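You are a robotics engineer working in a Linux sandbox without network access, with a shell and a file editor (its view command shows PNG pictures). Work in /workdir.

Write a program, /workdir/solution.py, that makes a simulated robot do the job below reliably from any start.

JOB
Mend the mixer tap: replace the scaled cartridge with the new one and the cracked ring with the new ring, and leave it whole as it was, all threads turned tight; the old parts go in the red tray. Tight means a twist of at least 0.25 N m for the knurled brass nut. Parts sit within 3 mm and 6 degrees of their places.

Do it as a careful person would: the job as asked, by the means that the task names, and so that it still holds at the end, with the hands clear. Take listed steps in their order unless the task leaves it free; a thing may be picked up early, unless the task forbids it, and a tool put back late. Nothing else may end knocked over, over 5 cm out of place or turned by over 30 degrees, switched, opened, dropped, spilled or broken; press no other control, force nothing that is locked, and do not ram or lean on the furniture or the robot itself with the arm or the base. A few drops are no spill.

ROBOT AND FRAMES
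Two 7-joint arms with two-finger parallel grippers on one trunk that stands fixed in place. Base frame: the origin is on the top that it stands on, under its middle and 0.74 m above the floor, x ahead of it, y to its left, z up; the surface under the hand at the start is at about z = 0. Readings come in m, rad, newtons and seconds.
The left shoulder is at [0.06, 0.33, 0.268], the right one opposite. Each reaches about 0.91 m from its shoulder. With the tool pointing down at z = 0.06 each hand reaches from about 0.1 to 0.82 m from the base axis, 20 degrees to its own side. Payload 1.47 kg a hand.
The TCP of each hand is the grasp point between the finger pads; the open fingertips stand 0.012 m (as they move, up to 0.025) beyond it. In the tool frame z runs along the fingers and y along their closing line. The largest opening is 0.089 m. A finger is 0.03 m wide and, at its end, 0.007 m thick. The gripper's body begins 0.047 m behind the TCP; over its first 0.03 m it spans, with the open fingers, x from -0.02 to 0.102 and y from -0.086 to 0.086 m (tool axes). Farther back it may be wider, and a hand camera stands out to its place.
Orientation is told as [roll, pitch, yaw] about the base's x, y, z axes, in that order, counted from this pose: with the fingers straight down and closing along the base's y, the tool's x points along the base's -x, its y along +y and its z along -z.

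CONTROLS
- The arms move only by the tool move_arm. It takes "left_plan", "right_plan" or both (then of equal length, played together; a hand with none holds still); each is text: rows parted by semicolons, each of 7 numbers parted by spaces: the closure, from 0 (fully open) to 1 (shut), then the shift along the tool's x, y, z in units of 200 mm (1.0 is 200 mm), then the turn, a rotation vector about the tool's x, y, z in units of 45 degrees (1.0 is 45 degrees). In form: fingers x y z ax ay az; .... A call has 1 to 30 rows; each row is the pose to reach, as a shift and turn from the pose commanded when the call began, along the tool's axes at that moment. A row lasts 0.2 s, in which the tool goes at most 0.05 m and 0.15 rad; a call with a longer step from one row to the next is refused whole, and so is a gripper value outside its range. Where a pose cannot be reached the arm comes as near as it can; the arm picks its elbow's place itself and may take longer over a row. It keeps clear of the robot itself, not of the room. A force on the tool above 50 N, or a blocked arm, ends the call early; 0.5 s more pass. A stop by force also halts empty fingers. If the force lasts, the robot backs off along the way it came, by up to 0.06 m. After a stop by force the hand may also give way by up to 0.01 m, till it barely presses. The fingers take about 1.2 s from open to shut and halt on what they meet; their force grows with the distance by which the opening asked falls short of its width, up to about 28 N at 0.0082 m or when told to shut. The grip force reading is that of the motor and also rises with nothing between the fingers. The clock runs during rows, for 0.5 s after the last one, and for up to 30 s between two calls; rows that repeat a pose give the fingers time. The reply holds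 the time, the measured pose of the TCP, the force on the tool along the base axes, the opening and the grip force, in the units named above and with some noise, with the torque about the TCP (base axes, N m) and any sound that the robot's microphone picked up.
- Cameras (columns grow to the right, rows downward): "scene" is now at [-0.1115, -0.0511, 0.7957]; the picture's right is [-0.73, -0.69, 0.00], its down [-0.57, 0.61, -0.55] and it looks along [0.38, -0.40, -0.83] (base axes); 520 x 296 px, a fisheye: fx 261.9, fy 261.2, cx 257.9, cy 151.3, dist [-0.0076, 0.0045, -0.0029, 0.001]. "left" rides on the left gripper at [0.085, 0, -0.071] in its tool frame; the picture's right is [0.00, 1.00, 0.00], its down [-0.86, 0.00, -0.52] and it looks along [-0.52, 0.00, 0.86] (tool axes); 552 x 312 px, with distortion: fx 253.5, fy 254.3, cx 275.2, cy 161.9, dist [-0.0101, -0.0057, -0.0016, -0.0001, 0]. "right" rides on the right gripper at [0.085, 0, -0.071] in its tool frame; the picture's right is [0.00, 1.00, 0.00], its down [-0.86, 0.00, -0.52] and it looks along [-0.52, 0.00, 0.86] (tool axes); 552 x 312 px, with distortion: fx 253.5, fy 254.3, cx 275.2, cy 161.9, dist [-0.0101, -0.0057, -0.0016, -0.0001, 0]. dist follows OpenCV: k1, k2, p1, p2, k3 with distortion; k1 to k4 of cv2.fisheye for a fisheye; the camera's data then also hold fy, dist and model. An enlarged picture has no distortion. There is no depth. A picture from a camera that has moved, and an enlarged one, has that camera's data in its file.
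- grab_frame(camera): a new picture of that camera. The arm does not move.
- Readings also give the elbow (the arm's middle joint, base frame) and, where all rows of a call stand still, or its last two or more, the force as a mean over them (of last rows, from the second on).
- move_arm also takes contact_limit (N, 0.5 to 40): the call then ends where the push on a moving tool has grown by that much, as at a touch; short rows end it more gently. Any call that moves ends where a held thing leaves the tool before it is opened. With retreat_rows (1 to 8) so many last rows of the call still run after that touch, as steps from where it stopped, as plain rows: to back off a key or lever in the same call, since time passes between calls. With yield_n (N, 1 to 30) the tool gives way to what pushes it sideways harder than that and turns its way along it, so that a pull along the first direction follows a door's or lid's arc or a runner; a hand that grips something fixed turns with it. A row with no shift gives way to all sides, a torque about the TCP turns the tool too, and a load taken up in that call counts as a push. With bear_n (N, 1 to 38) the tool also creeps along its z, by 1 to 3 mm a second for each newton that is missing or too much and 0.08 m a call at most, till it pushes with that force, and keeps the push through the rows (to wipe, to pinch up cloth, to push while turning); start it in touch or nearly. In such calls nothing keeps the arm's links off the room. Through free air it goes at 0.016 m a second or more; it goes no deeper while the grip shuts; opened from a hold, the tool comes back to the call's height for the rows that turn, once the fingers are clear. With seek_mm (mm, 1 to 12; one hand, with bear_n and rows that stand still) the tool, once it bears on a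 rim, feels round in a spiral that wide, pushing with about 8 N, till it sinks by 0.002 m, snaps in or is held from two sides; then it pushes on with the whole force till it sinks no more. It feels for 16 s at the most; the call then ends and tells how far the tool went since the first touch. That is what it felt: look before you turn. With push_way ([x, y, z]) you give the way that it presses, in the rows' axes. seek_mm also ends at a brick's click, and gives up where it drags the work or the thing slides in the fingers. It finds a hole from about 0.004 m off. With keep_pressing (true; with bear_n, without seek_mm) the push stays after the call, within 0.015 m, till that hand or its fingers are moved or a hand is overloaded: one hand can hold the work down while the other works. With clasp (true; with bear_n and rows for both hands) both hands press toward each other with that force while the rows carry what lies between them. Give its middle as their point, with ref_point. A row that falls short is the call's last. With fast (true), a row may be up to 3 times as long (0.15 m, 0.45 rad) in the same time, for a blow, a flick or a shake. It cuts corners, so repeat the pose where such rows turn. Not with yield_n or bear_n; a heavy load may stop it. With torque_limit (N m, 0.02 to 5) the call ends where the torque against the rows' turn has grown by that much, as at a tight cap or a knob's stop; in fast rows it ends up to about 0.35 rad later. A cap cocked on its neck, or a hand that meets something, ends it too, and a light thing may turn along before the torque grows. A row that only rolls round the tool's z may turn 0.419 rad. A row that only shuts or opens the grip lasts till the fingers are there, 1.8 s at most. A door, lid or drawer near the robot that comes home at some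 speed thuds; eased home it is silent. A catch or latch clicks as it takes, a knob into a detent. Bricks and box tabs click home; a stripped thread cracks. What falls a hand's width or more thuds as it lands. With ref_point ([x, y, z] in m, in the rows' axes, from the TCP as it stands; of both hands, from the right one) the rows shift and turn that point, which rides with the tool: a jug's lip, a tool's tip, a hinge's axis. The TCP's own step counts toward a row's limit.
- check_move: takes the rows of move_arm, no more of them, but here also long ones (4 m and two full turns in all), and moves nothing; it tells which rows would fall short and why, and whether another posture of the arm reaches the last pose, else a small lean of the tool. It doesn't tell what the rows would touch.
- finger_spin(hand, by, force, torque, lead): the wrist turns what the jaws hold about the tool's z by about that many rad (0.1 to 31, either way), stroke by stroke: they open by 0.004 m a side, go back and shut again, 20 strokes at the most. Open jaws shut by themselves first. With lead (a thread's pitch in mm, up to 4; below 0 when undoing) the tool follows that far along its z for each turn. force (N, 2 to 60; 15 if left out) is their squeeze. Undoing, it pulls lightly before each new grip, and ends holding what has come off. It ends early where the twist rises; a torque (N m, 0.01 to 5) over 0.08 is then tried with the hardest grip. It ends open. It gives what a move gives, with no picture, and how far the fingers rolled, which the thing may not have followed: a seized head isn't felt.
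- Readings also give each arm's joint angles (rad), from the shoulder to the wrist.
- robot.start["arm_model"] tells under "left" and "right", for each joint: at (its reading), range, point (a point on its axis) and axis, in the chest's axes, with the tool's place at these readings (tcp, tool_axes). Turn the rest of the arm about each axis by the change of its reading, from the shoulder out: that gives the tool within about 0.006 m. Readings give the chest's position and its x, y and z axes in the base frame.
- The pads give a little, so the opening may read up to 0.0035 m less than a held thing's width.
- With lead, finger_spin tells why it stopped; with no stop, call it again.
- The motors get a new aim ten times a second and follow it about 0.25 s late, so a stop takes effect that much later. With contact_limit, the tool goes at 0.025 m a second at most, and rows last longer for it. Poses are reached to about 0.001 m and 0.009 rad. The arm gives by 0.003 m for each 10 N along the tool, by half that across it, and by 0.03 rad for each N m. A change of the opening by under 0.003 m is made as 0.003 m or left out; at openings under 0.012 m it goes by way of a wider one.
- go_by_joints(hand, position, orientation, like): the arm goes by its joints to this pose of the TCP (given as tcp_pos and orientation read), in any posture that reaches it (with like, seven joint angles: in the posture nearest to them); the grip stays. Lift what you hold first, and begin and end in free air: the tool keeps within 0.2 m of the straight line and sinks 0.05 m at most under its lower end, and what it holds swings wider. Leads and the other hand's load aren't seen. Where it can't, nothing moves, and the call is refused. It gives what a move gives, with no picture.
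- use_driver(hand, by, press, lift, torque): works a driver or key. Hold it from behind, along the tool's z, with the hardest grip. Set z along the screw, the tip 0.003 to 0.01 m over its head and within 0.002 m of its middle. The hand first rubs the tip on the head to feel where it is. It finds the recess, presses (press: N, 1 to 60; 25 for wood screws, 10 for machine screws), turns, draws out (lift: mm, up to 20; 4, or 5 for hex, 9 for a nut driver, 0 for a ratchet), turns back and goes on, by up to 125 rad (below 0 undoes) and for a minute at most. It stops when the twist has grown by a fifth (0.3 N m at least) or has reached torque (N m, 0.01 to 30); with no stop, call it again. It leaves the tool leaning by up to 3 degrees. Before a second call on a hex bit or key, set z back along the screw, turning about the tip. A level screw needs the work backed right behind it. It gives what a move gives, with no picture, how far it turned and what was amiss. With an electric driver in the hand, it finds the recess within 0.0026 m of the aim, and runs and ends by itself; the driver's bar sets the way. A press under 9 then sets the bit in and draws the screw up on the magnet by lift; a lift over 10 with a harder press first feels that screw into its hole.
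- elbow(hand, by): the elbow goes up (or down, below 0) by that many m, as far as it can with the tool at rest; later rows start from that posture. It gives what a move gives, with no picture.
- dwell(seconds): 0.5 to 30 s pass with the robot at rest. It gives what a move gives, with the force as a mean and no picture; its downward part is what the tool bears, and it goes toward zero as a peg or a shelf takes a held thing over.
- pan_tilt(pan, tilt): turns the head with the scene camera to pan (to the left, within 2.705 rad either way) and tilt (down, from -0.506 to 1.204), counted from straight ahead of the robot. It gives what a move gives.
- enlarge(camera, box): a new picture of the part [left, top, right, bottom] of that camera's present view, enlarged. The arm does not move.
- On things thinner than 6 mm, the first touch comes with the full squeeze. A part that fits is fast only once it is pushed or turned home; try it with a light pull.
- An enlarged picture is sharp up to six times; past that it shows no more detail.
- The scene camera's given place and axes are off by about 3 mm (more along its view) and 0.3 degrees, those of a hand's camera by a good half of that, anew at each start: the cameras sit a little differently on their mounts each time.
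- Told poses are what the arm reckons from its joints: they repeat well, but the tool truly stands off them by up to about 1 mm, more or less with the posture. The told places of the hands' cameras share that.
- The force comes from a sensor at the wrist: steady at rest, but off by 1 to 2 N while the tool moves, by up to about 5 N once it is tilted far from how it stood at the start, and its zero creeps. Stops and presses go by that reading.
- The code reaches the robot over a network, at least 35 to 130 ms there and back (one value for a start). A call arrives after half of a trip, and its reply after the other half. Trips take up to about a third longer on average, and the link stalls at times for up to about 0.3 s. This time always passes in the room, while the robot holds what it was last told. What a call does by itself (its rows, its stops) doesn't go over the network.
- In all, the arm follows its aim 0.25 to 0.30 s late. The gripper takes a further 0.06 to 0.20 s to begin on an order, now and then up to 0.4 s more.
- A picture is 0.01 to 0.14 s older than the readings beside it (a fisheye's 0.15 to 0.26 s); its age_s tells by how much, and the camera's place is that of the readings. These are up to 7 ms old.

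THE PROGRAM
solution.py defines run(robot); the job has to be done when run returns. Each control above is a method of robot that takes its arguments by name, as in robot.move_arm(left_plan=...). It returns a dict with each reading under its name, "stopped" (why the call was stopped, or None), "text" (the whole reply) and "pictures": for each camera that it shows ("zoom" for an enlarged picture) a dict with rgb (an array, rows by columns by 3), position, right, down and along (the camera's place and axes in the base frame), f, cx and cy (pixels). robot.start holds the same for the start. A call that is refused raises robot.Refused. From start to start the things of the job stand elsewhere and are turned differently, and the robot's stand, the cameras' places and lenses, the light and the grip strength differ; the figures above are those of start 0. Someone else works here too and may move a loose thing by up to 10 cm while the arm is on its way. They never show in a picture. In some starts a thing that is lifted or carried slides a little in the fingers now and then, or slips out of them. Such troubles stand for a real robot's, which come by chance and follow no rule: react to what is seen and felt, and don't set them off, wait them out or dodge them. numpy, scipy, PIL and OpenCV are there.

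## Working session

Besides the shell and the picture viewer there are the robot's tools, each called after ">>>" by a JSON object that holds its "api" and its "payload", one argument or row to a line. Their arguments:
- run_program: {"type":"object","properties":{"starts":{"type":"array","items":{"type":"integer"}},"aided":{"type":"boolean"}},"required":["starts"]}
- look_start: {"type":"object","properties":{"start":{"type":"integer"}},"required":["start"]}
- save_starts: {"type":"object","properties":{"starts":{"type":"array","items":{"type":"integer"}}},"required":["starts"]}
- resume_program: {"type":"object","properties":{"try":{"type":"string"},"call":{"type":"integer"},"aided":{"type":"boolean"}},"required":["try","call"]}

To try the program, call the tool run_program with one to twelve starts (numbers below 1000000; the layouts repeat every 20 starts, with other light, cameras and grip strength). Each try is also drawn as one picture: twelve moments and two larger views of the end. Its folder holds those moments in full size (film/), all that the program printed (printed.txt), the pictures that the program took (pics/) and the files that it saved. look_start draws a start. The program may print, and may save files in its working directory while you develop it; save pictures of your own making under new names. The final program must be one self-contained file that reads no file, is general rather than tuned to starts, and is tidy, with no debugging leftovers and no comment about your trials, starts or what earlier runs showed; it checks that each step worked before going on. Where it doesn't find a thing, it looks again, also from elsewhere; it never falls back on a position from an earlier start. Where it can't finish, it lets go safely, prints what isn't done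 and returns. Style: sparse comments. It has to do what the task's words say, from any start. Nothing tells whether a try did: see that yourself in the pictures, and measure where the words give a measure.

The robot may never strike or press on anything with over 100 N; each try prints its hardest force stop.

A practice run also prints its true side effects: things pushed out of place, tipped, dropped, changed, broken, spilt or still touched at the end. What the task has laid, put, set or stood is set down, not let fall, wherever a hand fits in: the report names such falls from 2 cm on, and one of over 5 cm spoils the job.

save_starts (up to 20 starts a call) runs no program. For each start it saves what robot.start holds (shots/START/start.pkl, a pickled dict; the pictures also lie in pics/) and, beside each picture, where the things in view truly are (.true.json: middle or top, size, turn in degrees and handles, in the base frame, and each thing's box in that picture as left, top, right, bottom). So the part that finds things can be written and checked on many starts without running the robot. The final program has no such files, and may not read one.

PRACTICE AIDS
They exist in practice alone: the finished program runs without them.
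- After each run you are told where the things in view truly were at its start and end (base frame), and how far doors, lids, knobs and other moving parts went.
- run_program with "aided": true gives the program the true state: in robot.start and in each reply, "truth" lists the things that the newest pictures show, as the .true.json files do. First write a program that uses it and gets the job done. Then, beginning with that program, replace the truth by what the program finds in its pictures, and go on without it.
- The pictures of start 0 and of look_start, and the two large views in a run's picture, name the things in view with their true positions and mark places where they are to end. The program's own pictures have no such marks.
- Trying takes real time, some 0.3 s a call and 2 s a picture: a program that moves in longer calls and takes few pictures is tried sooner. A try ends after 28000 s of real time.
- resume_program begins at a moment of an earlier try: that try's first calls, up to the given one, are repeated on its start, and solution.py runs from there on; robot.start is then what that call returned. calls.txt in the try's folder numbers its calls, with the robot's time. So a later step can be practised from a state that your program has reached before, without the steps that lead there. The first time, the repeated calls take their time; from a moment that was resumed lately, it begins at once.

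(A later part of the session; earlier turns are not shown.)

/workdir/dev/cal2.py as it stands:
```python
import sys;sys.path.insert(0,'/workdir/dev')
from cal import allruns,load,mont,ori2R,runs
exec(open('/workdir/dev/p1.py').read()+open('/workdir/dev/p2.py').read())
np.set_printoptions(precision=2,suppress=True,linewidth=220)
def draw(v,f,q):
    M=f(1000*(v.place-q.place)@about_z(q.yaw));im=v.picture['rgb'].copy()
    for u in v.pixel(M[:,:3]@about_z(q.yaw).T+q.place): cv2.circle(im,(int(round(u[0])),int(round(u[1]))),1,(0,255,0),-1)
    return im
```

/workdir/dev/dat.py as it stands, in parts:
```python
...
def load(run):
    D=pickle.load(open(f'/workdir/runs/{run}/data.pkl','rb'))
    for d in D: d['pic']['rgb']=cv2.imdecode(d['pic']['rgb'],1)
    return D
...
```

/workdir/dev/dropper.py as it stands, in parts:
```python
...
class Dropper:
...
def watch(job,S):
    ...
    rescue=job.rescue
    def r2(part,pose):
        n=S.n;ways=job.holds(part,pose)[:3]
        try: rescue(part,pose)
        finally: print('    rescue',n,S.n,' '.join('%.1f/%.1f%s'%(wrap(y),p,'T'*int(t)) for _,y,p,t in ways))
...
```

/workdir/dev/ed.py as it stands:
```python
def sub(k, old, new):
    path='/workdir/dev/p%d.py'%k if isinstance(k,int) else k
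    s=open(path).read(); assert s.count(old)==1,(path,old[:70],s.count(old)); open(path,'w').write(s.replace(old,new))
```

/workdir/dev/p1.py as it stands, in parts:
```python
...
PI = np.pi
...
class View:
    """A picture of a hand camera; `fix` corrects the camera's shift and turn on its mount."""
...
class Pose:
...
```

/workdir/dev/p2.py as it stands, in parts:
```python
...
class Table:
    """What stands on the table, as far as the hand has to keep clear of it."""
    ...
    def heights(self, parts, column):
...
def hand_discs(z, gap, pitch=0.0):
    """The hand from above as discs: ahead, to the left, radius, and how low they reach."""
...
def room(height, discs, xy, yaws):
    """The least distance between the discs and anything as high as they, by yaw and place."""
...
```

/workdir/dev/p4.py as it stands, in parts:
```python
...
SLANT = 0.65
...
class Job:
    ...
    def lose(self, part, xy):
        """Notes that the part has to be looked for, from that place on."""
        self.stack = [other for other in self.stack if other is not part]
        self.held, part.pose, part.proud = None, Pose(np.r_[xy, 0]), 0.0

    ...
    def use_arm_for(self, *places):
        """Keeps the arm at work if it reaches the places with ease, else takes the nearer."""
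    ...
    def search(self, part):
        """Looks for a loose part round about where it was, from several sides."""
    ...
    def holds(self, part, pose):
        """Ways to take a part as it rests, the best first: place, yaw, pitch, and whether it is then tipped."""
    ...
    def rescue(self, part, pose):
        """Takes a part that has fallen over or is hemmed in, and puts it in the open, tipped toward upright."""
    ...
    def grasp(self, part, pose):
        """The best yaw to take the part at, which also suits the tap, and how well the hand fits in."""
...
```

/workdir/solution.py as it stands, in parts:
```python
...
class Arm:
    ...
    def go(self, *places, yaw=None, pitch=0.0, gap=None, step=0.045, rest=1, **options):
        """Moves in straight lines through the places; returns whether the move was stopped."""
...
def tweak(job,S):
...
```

```bash
cd /workdir && cat runs/025_start26/printed.txt | cut -c1-170 | head -40; grep -n "rescue" runs/025_start26/log.txt | cut -c1-190 | head -30
```

```text
62 Slipped it slipped out of the fingers
70   found lever in 7: rel[-64 -91] y142 t0 s1.00 | true rel[ -84 -119] y142 t0 z0
    rescue 70 82 -0.7/0.0 2.5/0.0 -0.7/0.7
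89   found lever in 7: rel[257  66] y92 t0 s1.00 | true rel[223  63] y92 t0 z0
    rescue 89 101 -1.5/0.0 1.6/0.0 -1.5/0.7
108   found lever in 7: rel[258  68] y89 t0 s1.00 | true rel[223  66] y89 t0 z0
    rescue 108 120 -1.6/0.0 1.6/0.0 -1.6/0.7
127   found lever in 7: rel[257  67] y89 t0 s1.00 | true rel[222  66] y90 t0 z0
    rescue 127 139 -1.6/0.0 1.6/0.0 -1.6/0.7
146   found lever in 7: rel[257  67] y89 t0 s1.00 | true rel[222  66] y89 t0 z0
    rescue 146 158 -1.6/0.0 1.6/0.0 -1.6/0.7
158 Trouble the lever cannot be stood up
gave up
real 284 sim 283.1 calls 160
97:71 95.8 put_aside/pick/locate/rescue:lever/travel r   [0.1743, -0.052, 0.2599] [0.002, 0.004, -0.658] F [0.1, -0.1, -0.3] M [0.02, 0.02, 0.0] g 0.058 0
98:72 96.7 put_aside/pick/locate/rescue:lever r   [0.1743, -0.052, 0.2598] [0.002, 0.004, -0.658] F [0.1, 0.1, -0.2] M [-0.01, 0.01, 0.0] g 0.058 0
99:73 106.8 put_aside/pick/locate/rescue:lever r  {'contact_limit': 5} [0.1732, -0.0533, 0.0323] [0.002, -0.004, -0.656] F [-1.0, 0.1, 2.1] M [0.06, 0.03, 0.04] g 0.058 0 stopped in row 25 (
100:74 108.7 put_aside/pick/locate/rescue:lever r   [0.1751, -0.05, 0.035] [0.01, -0.005, -0.66] F [0.5, -0.1, 7.9] M [0.14, 0.0, 0.01] g 0.038 27
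105:75 110.5 put_aside/pick/locate/rescue:lever r   [0.1746, -0.0511, 0.2595] [0.001, -0.007, -0.66] F [0.5, 0.4, -0.9] M [-0.05, 0.07, 0.0] g 0.038 26
108:76 112.9 put_aside/pick/locate/rescue:lever/travel r   [0.3086, -0.3838, 0.26] [0.002, 0.002, -1.573] F [0.1, -0.2, -0.7] M [0.01, 0.01, 0.0] g 0.038 27
110:77 114.1 put_aside/pick/locate/rescue:lever/travel r   [0.3083, -0.3835, 0.2601] [0.003, 0.0, -1.571] F [-0.2, 0.2, -1.0] M [-0.03, -0.01, 0.01] g 0.038 27
111:78 115.6 put_aside/pick/locate/rescue:lever r   [0.3075, -0.3839, 0.0901] [-0.002, 0.0, -1.571] F [-0.1, 0.1, -0.5] M [-0.02, 0.0, 0.01] g 0.038 27
113:79 119.4 put_aside/pick/locate/rescue:lever r  {'contact_limit': 3} [0.3073, -0.384, 0.0348] [-0.002, 0.0, -1.571] F [-0.3, 0.2, 0.7] M [-0.01, 0.02, 0.02] g 0.038 27 stopped in row 16 (
115:80 120.6 put_aside/pick/locate/rescue:lever r   [0.3073, -0.384, 0.0347] [-0.002, 0.0, -1.571] F [0.0, 0.0, -0.1] M [0.0, 0.01, 0.01] g 0.0576 0
116:81 122.3 put_aside/pick/locate/rescue:lever r   [0.3075, -0.3836, 0.1349] [0.0, 0.0, -1.571] F [0.1, 0.1, -0.4] M [-0.01, 0.02, 0.0] g 0.0576 0
117:82 123.5 put_aside/pick/locate/rescue:lever r   [0.3079, -0.3832, 0.2601] [0.0, 0.0, -1.571] F [0.2, 0.3, -0.1] M [-0.04, 0.04, 0.0] g 0.0576 0
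128:90 135.6 put_aside/pick/locate/rescue:lever/travel r   [0.3067, -0.3837, 0.2001] [-0.005, 0.002, -1.522] F [0.3, -0.1, -0.4] M [0.02, 0.06, 0.0] g 0.0576 0
129:91 136.9 put_aside/pick/locate/rescue:lever/travel r   [0.3071, -0.3843, 0.26] [0.0, 0.002, -1.524] F [0.3, -0.1, 0.1] M [0.02, 0.06, 0.01] g 0.0576 0
130:92 137.9 put_aside/pick/locate/rescue:lever r   [0.307, -0.3843, 0.2598] [-0.002, 0.002, -1.526] F [0.0, -0.2, 0.1] M [0.03, 0.02, 0.0] g 0.0576 0
131:93 148.0 put_aside/pick/locate/rescue:lever r  {'contact_limit': 5} [0.3066, -0.3839, 0.0263] [-0.002, 0.002, -1.526] F [0.4, -0.1, 0.1] M [0.01, 0.07, 0.01] g 0.0576 0
132:94 149.5 put_aside/pick/locate/rescue:lever r   [0.3065, -0.3839, 0.0263] [-0.002, 0.002, -1.523] F [-0.1, -0.2, 0.2] M [0.02, 0.06, 0.02] g 0.038 28
133:95 151.6 put_aside/pick/locate/rescue:lever r   [0.3065, -0.3835, 0.26] [-0.002, 0.0, -1.523] F [0.1, 0.1, -0.7] M [-0.02, 0.03, 0.0] g 0.038 28
135:96 152.8 put_aside/pick/locate/rescue:lever/travel r   [0.3074, -0.3842, 0.2595] [-0.002, 0.001, -1.569] F [0.3, 0.1, -0.6] M [-0.02, 0.05, 0.01] g 0.038 28
137:97 154.3 put_aside/pick/locate/rescue:lever r   [0.3086, -0.3839, 0.0901] [-0.002, 0.001, -1.569] F [0.0, 0.0, -0.7] M [0.0, 0.01, 0.01] g 0.038 28
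139:98 158.5 put_aside/pick/locate/rescue:lever r  {'contact_limit': 3} [0.3086, -0.3846, 0.0264] [0.003, -0.004, -1.569] F [0.1, 0.0, 0.4] M [0.02, 0.08, 0.01] g 0.038 28 stopped in row 18 
141:99 159.8 put_aside/pick/locate/rescue:lever r   [0.3086, -0.3846, 0.0263] [0.003, -0.004, -1.569] F [0.2, -0.3, -0.1] M [0.04, 0.03, 0.01] g 0.058 0
142:100 161.6 put_aside/pick/locate/rescue:lever r   [0.3084, -0.3841, 0.1268] [0.007, -0.004, -1.569] F [0.1, -0.1, -0.5] M [0.01, 0.03, 0.0] g 0.058 0
143:101 162.8 put_aside/pick/locate/rescue:lever r   [0.3089, -0.3848, 0.2602] [0.007, -0.004, -1.569] F [0.2, -0.3, 0.2] M [0.04, 0.04, 0.0] g 0.058 0
154:109 174.6 put_aside/pick/locate/rescue:lever/travel r   [0.3082, -0.3844, 0.2003] [0.0, 0.0, -1.583] F [-0.1, -0.2, 0.0] M [0.03, -0.01, 0.01] g 0.058 0
155:110 176.0 put_aside/pick/locate/rescue:lever/travel r   [0.3083, -0.3847, 0.2599] [0.0, 0.0, -1.585] F [0.3, 0.2, -0.1] M [-0.03, 0.05, 0.0] g 0.058 0
156:111 177.0 put_aside/pick/locate/rescue:lever r   [0.3083, -0.3847, 0.2597] [0.0, 0.0, -1.585] F [0.1, 0.0, -0.1] M [0.01, 0.03, 0.0] g 0.058 0
157:112 187.1 put_aside/pick/locate/rescue:lever r  {'contact_limit': 5} [0.3085, -0.3843, 0.026] [0.0, 0.0, -1.587] F [0.1, -0.1, 0.0] M [0.02, 0.02, 0.0] g 0.058 0
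158:113 188.5 put_aside/pick/locate/rescue:lever r   [0.3084, -0.3843, 0.026] [0.0, 0.0, -1.587] F [0.1, -0.1, 0.2] M [0.02, 0.04, 0.01] g 0.038 28
159:114 190.5 put_aside/pick/locate/rescue:lever r   [0.3082, -0.3845, 0.2602] [0.0, -0.002, -1.585] F [0.4, 0.0, -0.9] M [-0.01, 0.06, 0.0] g 0.038 28
```

```bash
cd /workdir && cat > /tmp/h.py <<'E'
import pickle,sys
src=''.join(open('/workdir/dev/p%d.py'%k).read() for k in (1,2,3,4))
exec(src)
D=pickle.load(open('/workdir/runs/025_start26/data.pkl','rb'))
def pic(d):
    q=dict(d['pic']);q['rgb']=cv2.imdecode(q['rgb'],1);return q
views=[View(pic(d)) for d in D if d['tag']=='survey' and d['cam']!='zoom']
T=D[-1]['truth']
for k,v in T.items(): print(k,v.get('centre'),v.get('yaw'))
c=T['scaled cartridge']['centre'] if 'scaled cartridge' in T else T['chrome cover']['centre']
tb=Table(views,Pose(np.r_[c[:2],0],np.radians(T['mixer tap body']['yaw'])))
print(tb.red_tray,tb.parts_tray,tb.leaflet)
h=tb.heights([],0.131)
xy=np.array([0.308,-0.3845])
print(room(h,hand_discs(0.028,0.06),xy[None],np.array([PI/2,-PI/2])))
E
python3 /tmp/h.py; sed -n 118,128p runs/025_start26/log.txt | cut -c1-200
```

```text
mixer tap body [0.255, -0.184, 0.054] -94.0
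new cartridge [0.239, 0.082, 0.037] -97.0
new ring [0.232, 0.012, 0.008] -97.0
chrome cover [0.259, -0.123, 0.113] -94.0
scrap tray None -95.0
leaflet [0.459, -0.196, 0.133] -87.0
red tray [0.271, -0.569, 0.013] -95.0
parts tray [0.237, 0.047, 0.006] -97.0
red towel [0.349, 0.44, 0.023] None
chrome lever [0.309, -0.349, 0.014] 89.0
scaled cartridge [0.257, -0.122, 0.111] -94.0
Pose(place=array([ 0.272, -0.572,  0.   ]), yaw=np.float64(1.4660765716752369), score=np.float32(0.84588397), tilt=0.0) Pose(place=array([0.24 , 0.056, 0.   ]), yaw=np.float64(1.4660765716752369), score=np.float32(0.6879953), tilt=0.0) Pose(place=array([ 0.36 , -0.216,  0.   ]), yaw=np.float64(0.06981317007977318), score=np.float32(1.1337488), tilt=0.0)
[[-0.006]
 [-0.006]]
83 126.9 put_aside/pick/locate/search/look_out:lever/travel r   [0.3081, -0.3839, 0.2597] [0.005, 0.002, 2.929] F [0.2, 0.2, -0.3] M [-0.01, 0.05, 0.01] g 0.0888 0
84 128.0 put_aside/pick/locate/search/look_out:lever/travel r   [0.3077, -0.3833, 0.2351] [0.002, -0.005, 2.932] F [0.3, 0.0, -0.1] M [0.01, 0.05, 0.0] g 0.0888 0
85 pic 29 put_aside/pick/locate/search/look_out/candidates:lever right
86 pic 30 put_aside/pick/locate/search/look_out/candidates:lever/spot_lever zoom
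       find_dots  (307.6 -383.1 0.0 y0.0 s0.00) -> (307.3 -383.7 0.0 y92.7 s1.00)
87 132.0 put_aside/pick/locate/search/look_out/confirm:lever/travel r   [0.308, -0.3838, 0.2352] [0.002, -0.002, -1.957] F [0.3, -0.1, -0.4] M [0.02, 0.05, 0.0] g 0.0888 0
88 133.2 put_aside/pick/locate/search/look_out/confirm:lever/travel r   [0.3069, -0.3837, 0.2004] [0.002, -0.002, -1.958] F [0.2, 0.0, -0.2] M [0.0, 0.04, 0.0] g 0.0888 0
89 pic 31 put_aside/pick/locate/search/look_out/confirm/examine/measure:lever zoom
       find_dots  (307.3 -383.7 0.0 y92.7 s1.00) -> (306.7 -383.8 0.0 y92.7 s1.00)
      89   found lever in 7: rel[257  66] y92 t0 s1.00 | true rel[223  63] y92 t0 z0
90 135.6 put_aside/pick/locate/rescue:lever/travel r   [0.3067, -0.3837, 0.2001] [-0.005, 0.002, -1.522] F [0.3, -0.1, -0.4] M [0.02, 0.06, 0.0] g 0.0576 0
```

```bash
cd /workdir && cat dev/ed.py && cp dev/p4.py dev/p4_v4.py && cat > /tmp/e.py <<'E'
import sys;sys.path.insert(0,'/workdir/dev')
from ed import sub
sub(4,'''            arm.go(place + [0, 0, 0.003], rest=2)
            if arm.push > -3:
                return
''','''            if all(self.follows(place + [0, 0, lift]) for lift in (0.003, 0.006)):
                return

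    def follows(self, place):
        self.arm.go(place, rest=2)
        return self.arm.push > -3
''')
sub(4,'''        for _ in range(5):
            pose = self.search(part)
            self.use_arm_for(pose.xy)
            if not pose.tilt and self.grasp(part, pose)[1] > 0:
                part.pose = pose
                return
            self.lose(part, pose.xy)
            self.rescue(part, pose)
''','''        for rescues in range(8):
            pose = self.search(part)
            self.use_arm_for(pose.xy)
            if not pose.tilt and self.grasp(part, pose)[1] > -0.01 * rescues:
                part.pose = pose
                return
            self.lose(part, pose.xy)
            self.rescue(part, pose, rescues > 0)
''')
sub(4,'''    def holds(self, part, pose):''','''    def holds(self, part, pose, in_the_open):''')
sub(4,'''merits.append(merit + 0.04 * (tips and merit > -0.008))''','''merits.append(merit + 2 * (tips and (in_the_open or merit > -0.008)))''')
sub(4,'''    def rescue(self, part, pose):''','''    def rescue(self, part, pose, in_the_open):''')
sub(4,'''self.holds(part, pose)[:3]''','''self.holds(part, pose, in_the_open)[:3]''')
sub(4,'''        pitches = -SLANT, last * np.cos(reverse)
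        discs = [disc for slant in pitches for disc in hand_discs(0.03, gap, slant)]
''','''        pitches = [slant for slant in (-SLANT * bool(pose.tilt), last * np.cos(reverse)) if slant]
        discs = [disc for slant in (0, *pitches) for disc in hand_discs(0.03, gap, slant)]
''')
E
python3 /tmp/e.py && python3 - <<'E'
s=open('/workdir/dev/dropper.py').read()
s=s.replace("def r2(part,pose):\n        n=S.n;ways=job.holds(part,pose)[:3]\n        try: rescue(part,pose)","def r2(part,pose,o):\n        n=S.n;ways=job.holds(part,pose,o)[:3]\n        try: rescue(part,pose,o)")
open('/workdir/dev/dropper.py','w').write(s)
open('/workdir/dev/t6.py','w').write("def tweak(job,S): watch(job,S)\n")
E
dev/mk dev/dropper.py dev/t6.py && grep -n "def r2" -A3 solution.py
```

```text
def sub(k, old, new):
    path='/workdir/dev/p%d.py'%k if isinstance(k,int) else k
    s=open(path).read(); assert s.count(old)==1,(path,old[:70],s.count(old)); open(path,'w').write(s.replace(old,new))
1472:    def r2(part,pose,o):
1473-        n=S.n;ways=job.holds(part,pose,o)[:3]
1474-        try: rescue(part,pose,o)
1475-        finally: print('    rescue',n,S.n,' '.join('%.1f/%.1f%s'%(wrap(y),p,'T'*int(t)) for _,y,p,t in ways))
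```

>>> {"api": "run_program", "payload": {
  "starts": [0,1,2,3,4,5,6,7,8,9,10,11],
  "aided": true
}}

```text
start 0: the program ran to its end; ended at 209 s after 162 calls; force stops 0; side effects: none; picture: runs/026_start0/film.png
truly, at the start (base frame, m): mixer tap body middle [0.233, -0.371, 0.054], turned -100.0 degrees; new cartridge middle [0.262, -0.045, 0.037], turned -109.0 degrees; new ring middle [0.241, -0.112, 0.008], turned -109.0 degrees; chrome cover middle [0.244, -0.31, 0.113], turned -100.0 degrees; chrome lever middle [0.237, -0.345, 0.147], turned -100.0 degrees; scrap tray top [0.298, -0.698, 0.004], turned -53.0 degrees; leaflet middle [0.468, -0.294, 0.133], turned -86.0 degrees; parts tray middle [0.252, -0.079, 0.006], turned -109.0 degrees
truly, at the end (base frame, m): mixer tap body middle [0.233, -0.371, 0.054], turned -100.0 degrees; new cartridge middle [0.262, -0.045, 0.037], turned -109.0 degrees; new ring middle [0.241, -0.112, 0.008], turned -109.0 degrees; chrome cover middle [0.244, -0.31, 0.113], turned -100.0 degrees; chrome lever middle [0.337, -0.485, 0.015], turned -76.0 degrees; scaled cartridge middle [0.242, -0.31, 0.111], turned -100.0 degrees; scrap tray top [0.298, -0.698, 0.004], turned -53.0 degrees; leaflet middle [0.468, -0.294, 0.133], turned -86.0 degrees
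64 Slipped it slipped out of the fingers
160 Trouble the lever is not to be found
  lost lever rel[156 123] y-76 t90 z-11
gave up
real 261 sim 208.6 calls 162

start 1: the program ran to its end; ended at 584 s after 328 calls; force stops 0; side effects: none; picture: runs/026_start1/film.png
truly, at the start (base frame, m): mixer tap body middle [0.219, 0.055, 0.054], turned -74.0 degrees; new cartridge middle [0.279, 0.34, 0.037], turned -82.0 degrees; new ring middle [0.291, 0.271, 0.008], turned -82.0 degrees; chrome cover middle [0.202, 0.114, 0.113], turned -74.0 degrees; chrome lever middle [0.212, 0.08, 0.147], turned -74.0 degrees; scrap tray top [0.266, -0.251, 0.004], turned -85.0 degrees; parts tray middle [0.286, 0.306, 0.006], turned -82.0 degrees; leaflet middle [0.514, 0.026, 0.133], turned -82.0 degrees; red tray middle [0.266, -0.251, 0.013], turned -85.0 degrees
truly, at the end (base frame, m): mixer tap body middle [0.216, 0.066, 0.054], turned -74.0 degrees; new cartridge middle [0.197, 0.125, 0.111], turned -75.0 degrees; chrome cover middle [0.198, 0.125, 0.113], turned -71.0 degrees; chrome lever middle [0.208, 0.092, 0.147], turned -74.0 degrees; scaled cartridge middle [0.261, -0.21, 0.037], turned -91.0 degrees; cracked ring middle [0.265, -0.257, 0.008], turned -107.0 degrees; scrap tray top [0.266, -0.251, 0.004], turned -85.0 degrees; red towel middle [0.398, 0.691, 0.023], its own corners [[0.438, 0.72, 0.006], [0.444, 0.808, 0.015], [0.411, 0.677, 0.056], [0.32, 0.573, 0.001]], 20% lying open
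finished
real 781 sim 584.0 calls 328

start 2: the program ran to its end; ended at 632 s after 346 calls; force stops 0; side effects: none; picture: runs/026_start2/film.png
truly, at the start (base frame, m): mixer tap body middle [0.405, 0.065, 0.054], turned -126.0 degrees; new cartridge middle [0.407, 0.344, 0.037], turned -88.0 degrees; new ring middle [0.411, 0.274, 0.008], turned -88.0 degrees; chrome cover middle [0.441, 0.115, 0.113], turned -126.0 degrees; chrome lever middle [0.42, 0.087, 0.147], turned -126.0 degrees; scrap tray top [0.344, -0.27, 0.004], turned -76.0 degrees; red tray middle [0.344, -0.27, 0.013], turned -76.0 degrees; parts tray middle [0.41, 0.309, 0.006], turned -88.0 degrees; leaflet middle [0.632, -0.025, 0.133], turned -89.0 degrees
truly, at the end (base frame, m): mixer tap body middle [0.404, 0.066, 0.054], turned -125.0 degrees; new cartridge middle [0.438, 0.118, 0.111], turned -126.0 degrees; chrome cover middle [0.44, 0.117, 0.113], turned -124.0 degrees; chrome lever middle [0.419, 0.088, 0.147], turned -126.0 degrees; scaled cartridge middle [0.334, -0.227, 0.037], turned -150.0 degrees; cracked ring middle [0.346, -0.273, 0.008], turned -75.0 degrees; scrap tray top [0.344, -0.27, 0.004], turned -76.0 degrees
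finished
real 818 sim 632.1 calls 346

start 3: the program ran to its end; ended at 1040 s after 525 calls; force stops 0; side effects: none; picture: runs/026_start3/film.png
truly, at the start (base frame, m): mixer tap body middle [0.238, -0.255, 0.054], turned -133.0 degrees; new cartridge middle [0.335, 0.054, 0.037], turned -82.0 degrees; new ring middle [0.347, -0.015, 0.008], turned -82.0 degrees; chrome cover middle [0.28, -0.21, 0.113], turned -133.0 degrees; chrome lever middle [0.256, -0.235, 0.147], turned -133.0 degrees; leaflet middle [0.536, -0.15, 0.133], turned -89.0 degrees; parts tray middle [0.342, 0.02, 0.006], turned -82.0 degrees; red tray middle [0.256, -0.561, 0.013], turned -97.0 degrees
truly, at the end (base frame, m): mixer tap body middle [0.236, -0.259, 0.054], turned -129.0 degrees; new cartridge middle [0.274, -0.21, 0.111], turned -129.0 degrees; new ring middle [0.275, -0.211, 0.116], turned 148.0 degrees; chrome cover middle [0.276, -0.211, 0.113], turned 125.0 degrees; chrome lever middle [0.253, -0.238, 0.147], turned -130.0 degrees; scaled cartridge middle [0.262, -0.517, 0.037], turned 150.0 degrees; cracked ring middle [0.256, -0.565, 0.008], turned 105.0 degrees; scrap tray top [0.256, -0.561, 0.004], turned -97.0 degrees; red tray middle [0.256, -0.561, 0.013], turned -97.0 degrees; red towel middle [0.399, 0.39, 0.023], its own corners [[0.438, 0.42, 0.006], [0.444, 0.507, 0.015], [0.411, 0.377, 0.056], [0.321, 0.273, 0.001]], 20% lying open
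292 Miss the nut is not home
415 Miss the fingers did not get the cover
426   found cover in 11: rel[  61 -181] y0 t0 s0.55 | true rel[  60 -182] y-104 t0 z0
451 Miss the cover is not home
finished
real 1423 sim 1040.4 calls 525

start 4: the program ran to its end; ended at 709 s after 388 calls; force stops 0; side effects: none; picture: runs/026_start4/film.png
truly, at the start (base frame, m): mixer tap body middle [0.23, -0.192, 0.054], turned -116.0 degrees; new cartridge middle [0.261, 0.148, 0.037], turned -86.0 degrees; new ring middle [0.268, 0.078, 0.008], turned -86.0 degrees; chrome cover middle [0.257, -0.137, 0.113], turned -116.0 degrees; chrome lever middle [0.242, -0.168, 0.147], turned -116.0 degrees; leaflet middle [0.473, -0.22, 0.133], turned -85.0 degrees; red tray middle [0.247, -0.453, 0.013], turned -101.0 degrees; parts tray middle [0.265, 0.113, 0.006], turned -86.0 degrees
truly, at the end (base frame, m): mixer tap body middle [0.229, -0.194, 0.054], turned -115.0 degrees; new cartridge middle [0.254, -0.137, 0.111], turned -116.0 degrees; new ring middle [0.255, -0.138, 0.116], turned 158.0 degrees; chrome cover middle [0.256, -0.138, 0.113], turned -119.0 degrees; chrome lever middle [0.241, -0.17, 0.147], turned -115.0 degrees; scaled cartridge middle [0.257, -0.409, 0.037], turned 180.0 degrees; cracked ring middle [0.247, -0.457, 0.008], turned -119.0 degrees; scrap tray top [0.247, -0.453, 0.004], turned -101.0 degrees; red towel middle [0.349, 0.49, 0.023], its own corners [[0.388, 0.52, 0.006], [0.394, 0.607, 0.015], [0.361, 0.477, 0.056], [0.271, 0.373, 0.001]], 20% lying open; red tray middle [0.247, -0.453, 0.013], turned -101.0 degrees
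309 Miss the cover is not home
finished
real 942 sim 709.3 calls 388

start 5: the program ran to its end; ended at 681 s after 394 calls; force stops 0; side effects: none; picture: runs/026_start5/film.png
truly, at the start (base frame, m): mixer tap body middle [0.26, 0.007, 0.054], turned -74.0 degrees; new cartridge middle [0.387, 0.334, 0.037], turned -67.0 degrees; new ring middle [0.416, 0.27, 0.008], turned -67.0 degrees; chrome cover middle [0.243, 0.067, 0.113], turned -74.0 degrees; chrome lever middle [0.253, 0.033, 0.147], turned -74.0 degrees; scrap tray top [0.363, -0.3, 0.004], turned -99.0 degrees; leaflet middle [0.572, -0.102, 0.133], turned -86.0 degrees; red tray middle [0.363, -0.3, 0.013], turned -99.0 degrees; parts tray middle [0.402, 0.302, 0.006], turned -67.0 degrees
truly, at the end (base frame, m): mixer tap body middle [0.259, 0.008, 0.054], turned -73.0 degrees; new cartridge middle [0.24, 0.067, 0.111], turned -74.0 degrees; chrome cover middle [0.242, 0.067, 0.113], turned -75.0 degrees; chrome lever middle [0.251, 0.033, 0.147], turned -74.0 degrees; scaled cartridge middle [0.355, -0.34, 0.037], turned -135.0 degrees; cracked ring middle [0.366, -0.296, 0.008], turned -60.0 degrees; scrap tray top [0.363, -0.3, 0.004], turned -99.0 degrees
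241 Miss the fingers did not get the new ring
251   found new ring in 10: rel[-214  214] y0 t0 s0.68 | true rel[-215  213] y-64 t0 z4
282 Slipped it slipped out of the fingers
297   found nut in 14: rel[215  73] y0 t0 s0.74 | true rel[215  73] y-96 t0 z0
finished
real 874 sim 681.3 calls 394

start 6: the program ran to its end; ended at 590 s after 328 calls; force stops 0; side effects: none; picture: runs/026_start6/film.png
truly, at the start (base frame, m): mixer tap body middle [0.255, -0.184, 0.054], turned -94.0 degrees; new cartridge middle [0.244, 0.088, 0.037], turned -97.0 degrees; new ring middle [0.237, 0.018, 0.008], turned -97.0 degrees; chrome cover middle [0.26, -0.122, 0.113], turned -94.0 degrees; chrome lever middle [0.257, -0.157, 0.147], turned -94.0 degrees; leaflet middle [0.459, -0.196, 0.133], turned -87.0 degrees; parts tray middle [0.241, 0.053, 0.006], turned -97.0 degrees; red tray middle [0.271, -0.569, 0.013], turned -95.0 degrees
truly, at the end (base frame, m): mixer tap body middle [0.254, -0.185, 0.054], turned -94.0 degrees; new cartridge middle [0.257, -0.123, 0.111], turned -93.0 degrees; new ring middle [0.259, -0.123, 0.116], turned 168.0 degrees; chrome cover middle [0.258, -0.123, 0.113], turned -93.0 degrees; chrome lever middle [0.255, -0.158, 0.147], turned -94.0 degrees; scaled cartridge middle [0.279, -0.526, 0.037], turned 165.0 degrees; cracked ring middle [0.272, -0.574, 0.008], turned 165.0 degrees; scrap tray top [0.271, -0.569, 0.004], turned -95.0 degrees; red towel middle [0.349, 0.44, 0.023], its own corners [[0.388, 0.47, 0.006], [0.394, 0.557, 0.015], [0.361, 0.427, 0.056], [0.271, 0.323, 0.001]], 20% lying open; red tray middle [0.271, -0.569, 0.013], turned -95.0 degrees
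finished
real 769 sim 590.4 calls 328

start 7: the program ran to its end; ended at 897 s after 415 calls; force stops 0; side effects: none; picture: runs/026_start7/film.png
truly, at the start (base frame, m): mixer tap body middle [0.3, -0.299, 0.054], turned -100.0 degrees; new cartridge middle [0.346, 0.019, 0.037], turned -99.0 degrees; new ring middle [0.337, -0.051, 0.008], turned -99.0 degrees; chrome cover middle [0.311, -0.238, 0.113], turned -100.0 degrees; chrome lever middle [0.305, -0.272, 0.147], turned -100.0 degrees; scrap tray top [0.401, -0.558, 0.004], turned -107.0 degrees; leaflet middle [0.56, -0.166, 0.133], turned -99.0 degrees; parts tray middle [0.342, -0.016, 0.006], turned -99.0 degrees; red tray middle [0.401, -0.558, 0.013], turned -107.0 degrees
truly, at the end (base frame, m): mixer tap body middle [0.298, -0.298, 0.054], turned -98.0 degrees; new cartridge middle [0.305, -0.237, 0.111], turned -99.0 degrees; new ring middle [0.307, -0.237, 0.116], turned 162.0 degrees; chrome cover middle [0.307, -0.237, 0.113], turned -94.0 degrees; chrome lever middle [0.302, -0.271, 0.147], turned -98.0 degrees; scaled cartridge middle [0.412, -0.516, 0.037], turned -150.0 degrees; cracked ring middle [0.398, -0.561, 0.008], turned 135.0 degrees; scrap tray top [0.401, -0.558, 0.004], turned -107.0 degrees; red tray middle [0.401, -0.558, 0.013], turned -107.0 degrees; red towel middle [0.448, 0.391, 0.023], its own corners [[0.488, 0.42, 0.006], [0.494, 0.508, 0.015], [0.461, 0.377, 0.056], [0.371, 0.273, 0.001]], 20% lying open
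283 Miss the nut is not home
finished
real 1186 sim 897.0 calls 415

start 8: the program ran to its end; ended at 1065 s after 525 calls; force stops 0; side effects: none; picture: runs/026_start8/film.png
truly, at the start (base frame, m): mixer tap body middle [0.386, 0.046, 0.054], turned -56.0 degrees; new cartridge middle [0.424, 0.314, 0.037], turned -72.0 degrees; new ring middle [0.447, 0.248, 0.008], turned -72.0 degrees; chrome cover middle [0.351, 0.097, 0.113], turned -56.0 degrees; chrome lever middle [0.371, 0.068, 0.147], turned -56.0 degrees; scrap tray top [0.445, -0.238, 0.004], turned -97.0 degrees; leaflet middle [0.641, -0.03, 0.133], turned -92.0 degrees; red tray middle [0.445, -0.238, 0.013], turned -97.0 degrees; parts tray middle [0.436, 0.281, 0.006], turned -72.0 degrees
truly, at the end (base frame, m): mixer tap body middle [0.384, 0.049, 0.054], turned -57.0 degrees; new cartridge middle [0.349, 0.1, 0.111], turned -58.0 degrees; chrome cover middle [0.35, 0.101, 0.113], turned -51.0 degrees; chrome lever middle [0.37, 0.072, 0.147], turned -57.0 degrees; scaled cartridge middle [0.44, -0.282, 0.037], turned -30.0 degrees; cracked ring middle [0.444, -0.234, 0.008], turned 141.0 degrees; scrap tray top [0.445, -0.239, 0.004], turned -97.0 degrees
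197 Slipped it slipped out of the fingers
213   found scaled cartridge in 15: rel[ 247 -226] y124 t90 s0.39 | true rel[ 248 -227] y34 t90 z-8
    rescue 213 227 2.2/-0.7T -1.0/0.7 -1.0/-0.7
237   found scaled cartridge in 10: rel[ 213 -227] y-12 t0 s0.32 | true rel[ 214 -228] y-13 t0 z0
356 Miss the nut is not home
393 Slipped it slipped out of the fingers
488 Slipped it slipped out of the fingers
495   found lever in 6: rel[-78 -84] y-77 t0 s1.00 | true rel[-45 -96] y-78 t0 z0
finished
real 1398 sim 1065.0 calls 525

start 9: the program ran to its end; ended at 819 s after 494 calls; force stops 0; side effects: none; picture: runs/026_start9/film.png
truly, at the start (base frame, m): mixer tap body middle [0.266, 0.007, 0.054], turned -142.0 degrees; new cartridge middle [0.344, 0.312, 0.037], turned -101.0 degrees; new ring middle [0.333, 0.243, 0.008], turned -101.0 degrees; chrome cover middle [0.315, 0.046, 0.113], turned -142.0 degrees; chrome lever middle [0.287, 0.024, 0.147], turned -142.0 degrees; scrap tray top [0.381, -0.269, 0.004], turned -90.0 degrees; leaflet middle [0.567, 0.07, 0.133], turned -86.0 degrees; red tray middle [0.381, -0.269, 0.013], turned -90.0 degrees; parts tray middle [0.34, 0.277, 0.006], turned -101.0 degrees
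truly, at the end (base frame, m): mixer tap body middle [0.265, 0.009, 0.054], turned -140.0 degrees; new cartridge middle [0.311, 0.05, 0.111], turned -139.0 degrees; new ring middle [0.312, 0.049, 0.116], turned 122.0 degrees; knurled brass nut middle [0.367, 0.171, 0.023], turned -162.0 degrees; chrome cover middle [0.26, 0.176, 0.018], turned -84.0 degrees; chrome lever middle [0.337, -0.102, 0.014], turned -150.0 degrees; scaled cartridge middle [0.379, -0.309, 0.037], turned -180.0 degrees; cracked ring middle [0.381, -0.263, 0.008], turned -103.0 degrees; scrap tray top [0.381, -0.269, 0.004], turned -90.0 degrees; red towel middle [0.449, 0.64, 0.023], its own corners [[0.488, 0.67, 0.006], [0.494, 0.757, 0.015], [0.461, 0.627, 0.056], [0.371, 0.523, 0.001]], 20% lying open
274 Slipped it slipped out of the fingers
305   found nut in 30: rel[ -47 -126] y38 t22 s0.20 | true rel[-122  -57] y-162 t90 z-9
    rescue 305 325 -2.5/0.0 0.7/0.0 0.7/0.7
351   found nut in 26: rel[ -38 -131] y28 t157 s0.32 | true rel[-122  -57] y-162 t90 z-9
    rescue 351 371 -2.6/0.0 0.5/0.0 0.5/0.7
383   found nut in 12: rel[ -39 -132] y0 t0 s0.32 | true rel[-122  -57] y-162 t90 z-9
390 Miss the fingers did not get the nut
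404   found nut in 14: rel[ -39 -132] y0 t0 s0.32 | true rel[-122  -57] y-162 t90 z-9
411 Miss the fingers did not get the nut
424   found nut in 13: rel[ -39 -132] y0 t0 s0.33 | true rel[-122  -57] y-162 t90 z-9
431 Miss the fingers did not get the nut
444   found nut in 13: rel[ -39 -132] y0 t0 s0.33 | true rel[-122  -57] y-162 t90 z-9
451 Miss the fingers did not get the nut
464   found nut in 13: rel[ -39 -132] y0 t0 s0.32 | true rel[-122  -57] y-162 t90 z-9
472 Miss the fingers did not get the nut
485   found nut in 13: rel[ -39 -132] y0 t0 s0.32 | true rel[-122  -57] y-162 t90 z-9
492 Miss the fingers did not get the nut
gave up
real 935 sim 818.5 calls 494

start 10: the program ran to its end; ended at 731 s after 386 calls; force stops 0; side effects: none; picture: runs/026_start10/film.png
truly, at the start (base frame, m): mixer tap body middle [0.32, -0.323, 0.054], turned -138.0 degrees; new cartridge middle [0.371, -0.01, 0.037], turned -100.0 degrees; new ring middle [0.361, -0.079, 0.008], turned -100.0 degrees; chrome cover middle [0.366, -0.281, 0.113], turned -138.0 degrees; chrome lever middle [0.34, -0.305, 0.147], turned -138.0 degrees; scrap tray top [0.336, -0.563, 0.004], turned -120.0 degrees; red tray middle [0.336, -0.563, 0.013], turned -120.0 degrees; parts tray middle [0.367, -0.044, 0.006], turned -100.0 degrees; leaflet middle [0.565, -0.298, 0.133], turned -87.0 degrees
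truly, at the end (base frame, m): mixer tap body middle [0.317, -0.323, 0.054], turned -137.0 degrees; new cartridge middle [0.361, -0.28, 0.111], turned -138.0 degrees; new ring middle [0.362, -0.281, 0.116], turned 130.0 degrees; chrome cover middle [0.363, -0.281, 0.113], turned -136.0 degrees; chrome lever middle [0.337, -0.305, 0.147], turned -137.0 degrees; scaled cartridge middle [0.354, -0.527, 0.037], turned 180.0 degrees; cracked ring middle [0.335, -0.566, 0.008], turned -90.0 degrees; scrap tray top [0.336, -0.563, 0.004], turned -120.0 degrees; red tray middle [0.336, -0.563, 0.013], turned -120.0 degrees
224 Miss the fingers did not get the new ring
234   found new ring in 10: rel[-170 -200] y0 t0 s0.62 | true rel[-173 -199] y-103 t0 z4
326 Slipped it slipped out of the fingers
335   found lever in 8: rel[  -4 -109] y-129 t0 s1.00 | true rel[  28 -106] y-130 t0 z0
    rescue 335 350 0.9/0.7 -2.3/0.0 0.9/0.0
357   found lever in 7: rel[  -5 -198] y145 t0 s1.00 | true rel[   1 -234] y145 t0 z0
finished
real 905 sim 730.5 calls 386

start 11: the program ran to its end; ended at 614 s after 337 calls; force stops 0; side effects: none; picture: runs/026_start11/film.png
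truly, at the start (base frame, m): mixer tap body middle [0.242, -0.255, 0.054], turned -128.0 degrees; new cartridge middle [0.277, 0.017, 0.037], turned -71.0 degrees; new ring middle [0.302, -0.048, 0.008], turned -71.0 degrees; chrome cover middle [0.28, -0.206, 0.113], turned -128.0 degrees; chrome lever middle [0.259, -0.233, 0.147], turned -128.0 degrees; leaflet middle [0.529, -0.17, 0.133], turned -89.0 degrees; red tray middle [0.247, -0.576, 0.013], turned -96.0 degrees; parts tray middle [0.29, -0.015, 0.006], turned -71.0 degrees
truly, at the end (base frame, m): mixer tap body middle [0.24, -0.257, 0.054], turned -129.0 degrees; new cartridge middle [0.279, -0.207, 0.111], turned -129.0 degrees; new ring middle [0.28, -0.209, 0.116], turned 160.0 degrees; chrome cover middle [0.279, -0.209, 0.113], turned -128.0 degrees; chrome lever middle [0.257, -0.236, 0.147], turned -129.0 degrees; scaled cartridge middle [0.253, -0.532, 0.037], turned 150.0 degrees; cracked ring middle [0.248, -0.581, 0.008], turned 120.0 degrees; scrap tray top [0.247, -0.576, 0.004], turned -96.0 degrees; red tray middle [0.247, -0.576, 0.013], turned -96.0 degrees; red towel middle [0.399, 0.39, 0.023], its own corners [[0.438, 0.42, 0.006], [0.444, 0.507, 0.015], [0.411, 0.377, 0.056], [0.321, 0.273, 0.001]], 20% lying open
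finished
real 813 sim 614.4 calls 337
```

```bash
cd /workdir && for r in 026_start0 026_start5 026_start8 026_start9 026_start10; do echo == $r; grep -B9 -A3 "RAISE Slipped" runs/$r/log.txt | grep -v "^[0-9]* pic" | sed 's/, /,/g; s/\b0\.\([0-9]\)/.\1/g; s/ M \[[^]]*\]//; s/   */ /g' | cut -c1-230; done
```

```text
== 026_start0
59 81.1 put_aside/pick:lever r [.2439,-.3102,.1614] [-.005,-.002,-1.747] F [-.2,.1,.6] g .038 28
60 81.9 put_aside/pick/pull_off:lever r [.2439,-.3102,.1614] [-.005,-.002,-1.747] F [2.1,.3,-4.6] g .038 27
61 82.7 put_aside/pick/pull_off:lever r [.2439,-.3102,.1614] [-.005,-.002,-1.747] F [4.3,.5,-9.8] g .038 28
62 83.4 put_aside/pick/pull_off:lever r [.2443,-.3099,.1672] [-.003,.0,-1.747] F [.1,.3,-.9] g .038 27 heard: pop
 TRUTH chrome lever [.238,-.344,.153] -100.0 0 [.139,.167]
63 84.3 put_aside/park/set_down:lever/travel r [.2687,-.3069,.2003] [.0,.002,-1.748] F [-.3,.1,.2] g .038 1
 TRUTH chrome lever [.271,-.327,.116] 110.0 104 [.058,.174]
64 84.8 put_aside/park/set_down:lever/travel r [.2677,-.2999,.2001] [.0,.0,-1.704] F [.0,.1,.1] g .0 7 heard: thud stopped in row 1 (right hand): the held thing left the tool; the commanded pose is now the measured one
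 TRUTH chrome lever [.332,-.474,.027] -80.0 94 [-.004,.058]
 RAISE Slipped it slipped out of the fingers put_aside/park/set_down:lever/travel
65 86.6 r [.2676,-.2999,.1999] [.0,.0,-1.704] F [.0,-.1,.2] g .0576 0
 TRUTH chrome lever [.337,-.485,.015] -76.0 90 [-.011,.04]
66 87.8 put_aside/pick/locate/feel_for:lever/travel r [.269,-.3069,.1997] [.0,.0,-2.094] F [-.2,.2,.0] g .0576 0
== 026_start5
 fit nut_outline (369.5 -107.9 .0 y29.9 s0.51) -> (369.9 -107.8 .0 y29.9 s0.54)
278 434.9 fit_on/pick/reach_round:nut/travel l [.3695,-.108,.0607] [-.002,-.002,2.614] F [1.1,-.1,-.6] g .0677 0
279 437.5 fit_on/pick/reach_round:nut l {'contact_limit': 6} [.3699,-.1082,.0285] [-.002,-.002,2.614] F [1.0,-.1,-.2] g .0677 0
 fit nut_outline (369.9 -107.8 .0 y29.9 s0.54) -> (368.8 -107.4 .0 y29.9 s0.45)
 fit nut_outline (368.8 -107.4 .0 y29.9 s0.45) -> (368.9 -107.5 .2 y29.9 s0.46)
281 440.2 fit_on/pick:nut l [.3699,-.108,.0285] [-.002,-.002,2.614] F [1.0,.0,-.4] g .0461 27
282 441.7 fit_on/offer:nut/sight_tap/travel l [.3698,-.1078,.1974] [-.004,-.002,2.616] F [1.6,.0,-.4] g .0304 2 stopped in row 4 (left hand): the held thing left the tool; the commanded pose is now the measured one
 TRUTH knurled brass nut [.372,-.119,.013] -96.0 0 [.0,.026]
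 RAISE Slipped it slipped out of the fingers fit_on/offer:nut/sight_tap/travel
283 443.5 l [.3698,-.1078,.1971] [-.004,-.002,2.614] F [1.3,.0,-.5] g .0656 0
284 444.3 fit_on/locate/search/look_out:nut/travel l [.3698,-.1077,.2006] [-.002,-.002,2.616] F [1.2,.2,-.5] g .0656 0
285 445.7 fit_on/locate/search/look_out:nut/travel l [.3693,-.1081,.2005] [-.003,-.002,2.183] F [.9,-.2,-.5] g .0887 0
== 026_start8
193 307.9 discard/pick/pull_off:scaled_cartridge r [.3487,.0979,.1602] [-.01,.004,-.976] F [-1.6,-1.3,-14.1] g .0089 27
 TRUTH scaled cartridge [.346,.097,.122] -56.0 1 [.088,.155]
194 308.8 discard/pick/pull_off:scaled_cartridge r [.3488,.0976,.1621] [-.01,.004,-.976] F [-1.8,-1.0,-14.1] g .0089 28
195 309.6 discard/pick/pull_off:scaled_cartridge r [.3494,.0988,.1747] [-.012,.005,-.977] F [-4.3,-4.6,-1.1] g .0092 28
 TRUTH scaled cartridge [.347,.098,.136] -56.0 2 [.102,.169]
196 311.2 discard:scaled_cartridge/sight_red_tray/travel r [.3487,.0989,.1992] [-.005,.004,-.976] F [.0,-.2,-.3] g .0092 28
 TRUTH scaled cartridge [.346,.098,.16] -56.0 1 [.127,.194]
197 313.2 discard:scaled_cartridge/sight_red_tray/travel r [.4379,-.1908,.1998] [.0,.0,-1.738] F [-.1,-.3,.1] g .0 23 heard: thud stopped in row 8 (right hand): the held thing left the tool; the commanded pose is now the measured 
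 TRUTH scaled cartridge [.368,-.162,.031] 34.0 56 [-.006,.068]
 RAISE Slipped it slipped out of the fingers discard:scaled_cartridge/sight_red_tray/travel
198 315.6 r [.4394,-.1911,.2008] [.002,-.002,-1.74] F [.0,-.3,-.1] g .0581 0
 TRUTH scaled cartridge [.3,-.234,.014] 34.0 90 [-.008,.036]
199 317.8 discard/pick/locate/search/look_out:scaled_cartridge/travel r [.4387,-.191,.2008] [.0,-.002,-2.789] F [.1,-.4,-.1] g .0888 0
--
390 778.3 fit_on/put_aside/pick:nut/unscrew/<genexpr>/follows l [.3479,.0983,.1379] [-.003,.0,-1.365] F [.0,-.2,-1.0] g .0451 27
 TRUTH knurled brass nut [.348,.099,.122] -90.0 0 [.109,.135]
391 779.1 fit_on/put_aside/pick/pull_off:nut l [.3476,.0981,.1402] [-.003,.0,-1.365] F [-.1,-.1,-.8] g .0451 27
 TRUTH knurled brass nut [.347,.099,.124] -90.0 0 [.111,.137]
392 779.9 fit_on/put_aside/pick/pull_off:nut l [.3479,.0979,.1425] [-.003,.0,-1.365] F [-.1,.0,-1.1] g .0451 28
 TRUTH knurled brass nut [.348,.099,.126] -90.0 0 [.113,.14]
393 781.2 fit_on/put_aside/park/set_down:nut/travel l [.3477,.0982,.2009] [-.003,.0,-1.365] F [-.1,-.1,-.1] g .0227 1 stopped in row 2 (left hand): the held thing left the tool; the commanded pose is now the measured one
 TRUTH new ring [.347,.098,.119] -117.0 12 [.111,.127]
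 TRUTH knurled brass nut [.349,.1,.12] -91.0 13 [.1,.14]
 RAISE Slipped it slipped out of the fingers fit_on/put_aside/park/set_down:nut/travel
394 783.0 l [.3479,.0982,.2008] [-.003,.0,-1.363] F [-.2,.0,.1] g .0656 0
395 784.2 fit_on/locate/feel_for:nut/travel l [.3476,.097,.2087] [-.003,.0,-1.363] F [.1,.0,-.1] g .0656 0
396 785.6 fit_on/locate/feel_for:nut l [.3476,.097,.2087] [-.003,.0,-1.363] F [.2,-.1,-.2] g .0257 0
--
 find_dots (224.5 119.0 .0 y-60.0 s1.00) -> (224.6 119.1 .0 y-60.0 s1.00)
484 1005.6 fit_on/pick/reach_round:lever/travel l [.2251,.1192,.063] [.0,-.002,2.094] F [-.2,.1,.1] g .0605 0
485 1008.3 fit_on/pick/reach_round:lever l {'contact_limit': 6} [.2246,.1192,.0284] [.0,-.002,2.094] F [-.2,.3,.4] g .0605 0
 find_dots (224.6 119.1 .0 y-60.0 s1.00) -> (224.4 119.2 .0 y-61.6 s1.00)
 fit lever_outline (224.4 119.2 .0 y-61.6 s1.00) -> (223.9 120.0 -.8 y-61.6 s0.41)
487 1010.7 fit_on/pick:lever l [.2246,.1191,.0285] [.0,-.002,2.094] F [-.4,.4,.6] g .0381 27
488 1012.1 fit_on/offer:lever/sight_tap/travel l [.2246,.1188,.1883] [.0,.0,2.094] F [.0,.4,.0] g .0003 2 stopped in row 4 (left hand): the held thing left the tool; the commanded pose is now the measured one
 TRUTH chrome lever [.246,.087,.014] -78.0 0 [.0,.028]
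 RAISE Slipped it slipped out of the fingers fit_on/offer:lever/sight_tap/travel
489 1013.9 l [.2247,.1188,.1881] [.0,-.002,2.094] F [-.2,.3,.1] g .0575 0
490 1015.3 fit_on/locate/search/look_out:lever/travel l [.2244,.1188,.2346] [.0,.002,2.229] F [-.1,.3,.2] g .0888 0
== 026_start9
270 438.4 fit_on/pick/reach_round:nut/travel l [.1765,.1103,.0608] [.002,-.003,1.054] F [.2,.8,-.3] g .0675 0
271 441.0 fit_on/pick/reach_round:nut l {'contact_limit': 6} [.1765,.11,.0277] [.002,-.003,1.054] F [-.2,.4,-.1] g .0675 0
 fit nut_outline (176.8 109.8 .0 y-134.9 s0.49) -> (177.0 110.2 .0 y-134.9 s0.44)
 fit nut_outline (177.0 110.2 .0 y-134.9 s0.44) -> (176.3 108.9 1.2 y-134.9 s0.47)
273 443.9 fit_on/pick:nut l [.1765,.1098,.0279] [.0,-.003,1.054] F [-.3,.5,.0] g .0451 28
274 445.7 fit_on/offer:nut/sight_tap/travel l [.191,.11,.201] [.002,.002,1.049] F [-.2,.5,-.2] g .0179 1 heard: thud stopped in row 4 (left hand): the held thing left the tool; the commanded pose is now the measured one
 TRUTH knurled brass nut [.317,.151,.023] 22.0 90 [-.001,.047]
 TRUTH chrome cover [.262,.172,.018] -83.0 0 [.0,.036]
 RAISE Slipped it slipped out of the fingers fit_on/offer:nut/sight_tap/travel
275 447.5 l [.1911,.11,.2007] [.002,.002,1.05] F [-.1,.5,-.5] g .0664 0
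 TRUTH knurled brass nut [.367,.171,.023] -162.0 90 [-.009,.056]
276 449.8 fit_on/locate/search/look_out:nut/travel l [.1912,.11,.2006] [.002,.0,2.112] F [-.1,.4,-.1] g .0888 0
== 026_start10
 find_dots (271.6 -180.5 .0 y-119.5 s1.00) -> (271.5 -180.7 .0 y-119.4 s1.00)
322 609.3 fit_on/pick/reach_round:lever/travel r [.2715,-.181,.0632] [-.004,.003,-2.086] F [.4,.6,.5] g .0595 0
323 612.0 fit_on/pick/reach_round:lever r {'contact_limit': 6} [.2722,-.1801,.0281] [-.004,.003,-2.086] F [.4,.8,.3] g .0595 0
 find_dots (271.5 -180.7 .0 y-119.4 s1.00) -> (272.1 -180.0 .0 y-119.5 s1.00)
 fit lever_outline (272.1 -180.0 .0 y-119.5 s1.00) -> (271.5 -180.9 -.8 y-119.5 s0.48)
325 614.1 fit_on/pick:lever r [.2723,-.18,.0282] [.004,.0,-2.086] F [.2,1.1,.1] g .0381 27
326 615.5 fit_on/offer:lever/sight_tap/travel r [.2713,-.1807,.1777] [.005,.002,-2.087] F [.3,.5,.3] g .0 15 stopped in row 4 (right hand): the held thing left the tool; the commanded pose is now the measured one
 TRUTH chrome lever [.266,-.225,.013] -130.0 4 [-.005,.031]
 RAISE Slipped it slipped out of the fingers fit_on/offer:lever/sight_tap/travel
327 617.4 r [.2716,-.1807,.1779] [.004,.0,-2.087] F [.2,.8,.1] g .0577 0
 TRUTH chrome lever [.266,-.224,.014] -130.0 0 [.0,.028]
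328 618.3 fit_on/locate/search/look_out:lever/travel r [.2713,-.1808,.1998] [.005,.002,-2.087] F [.6,.8,.4] g .0577 0
```

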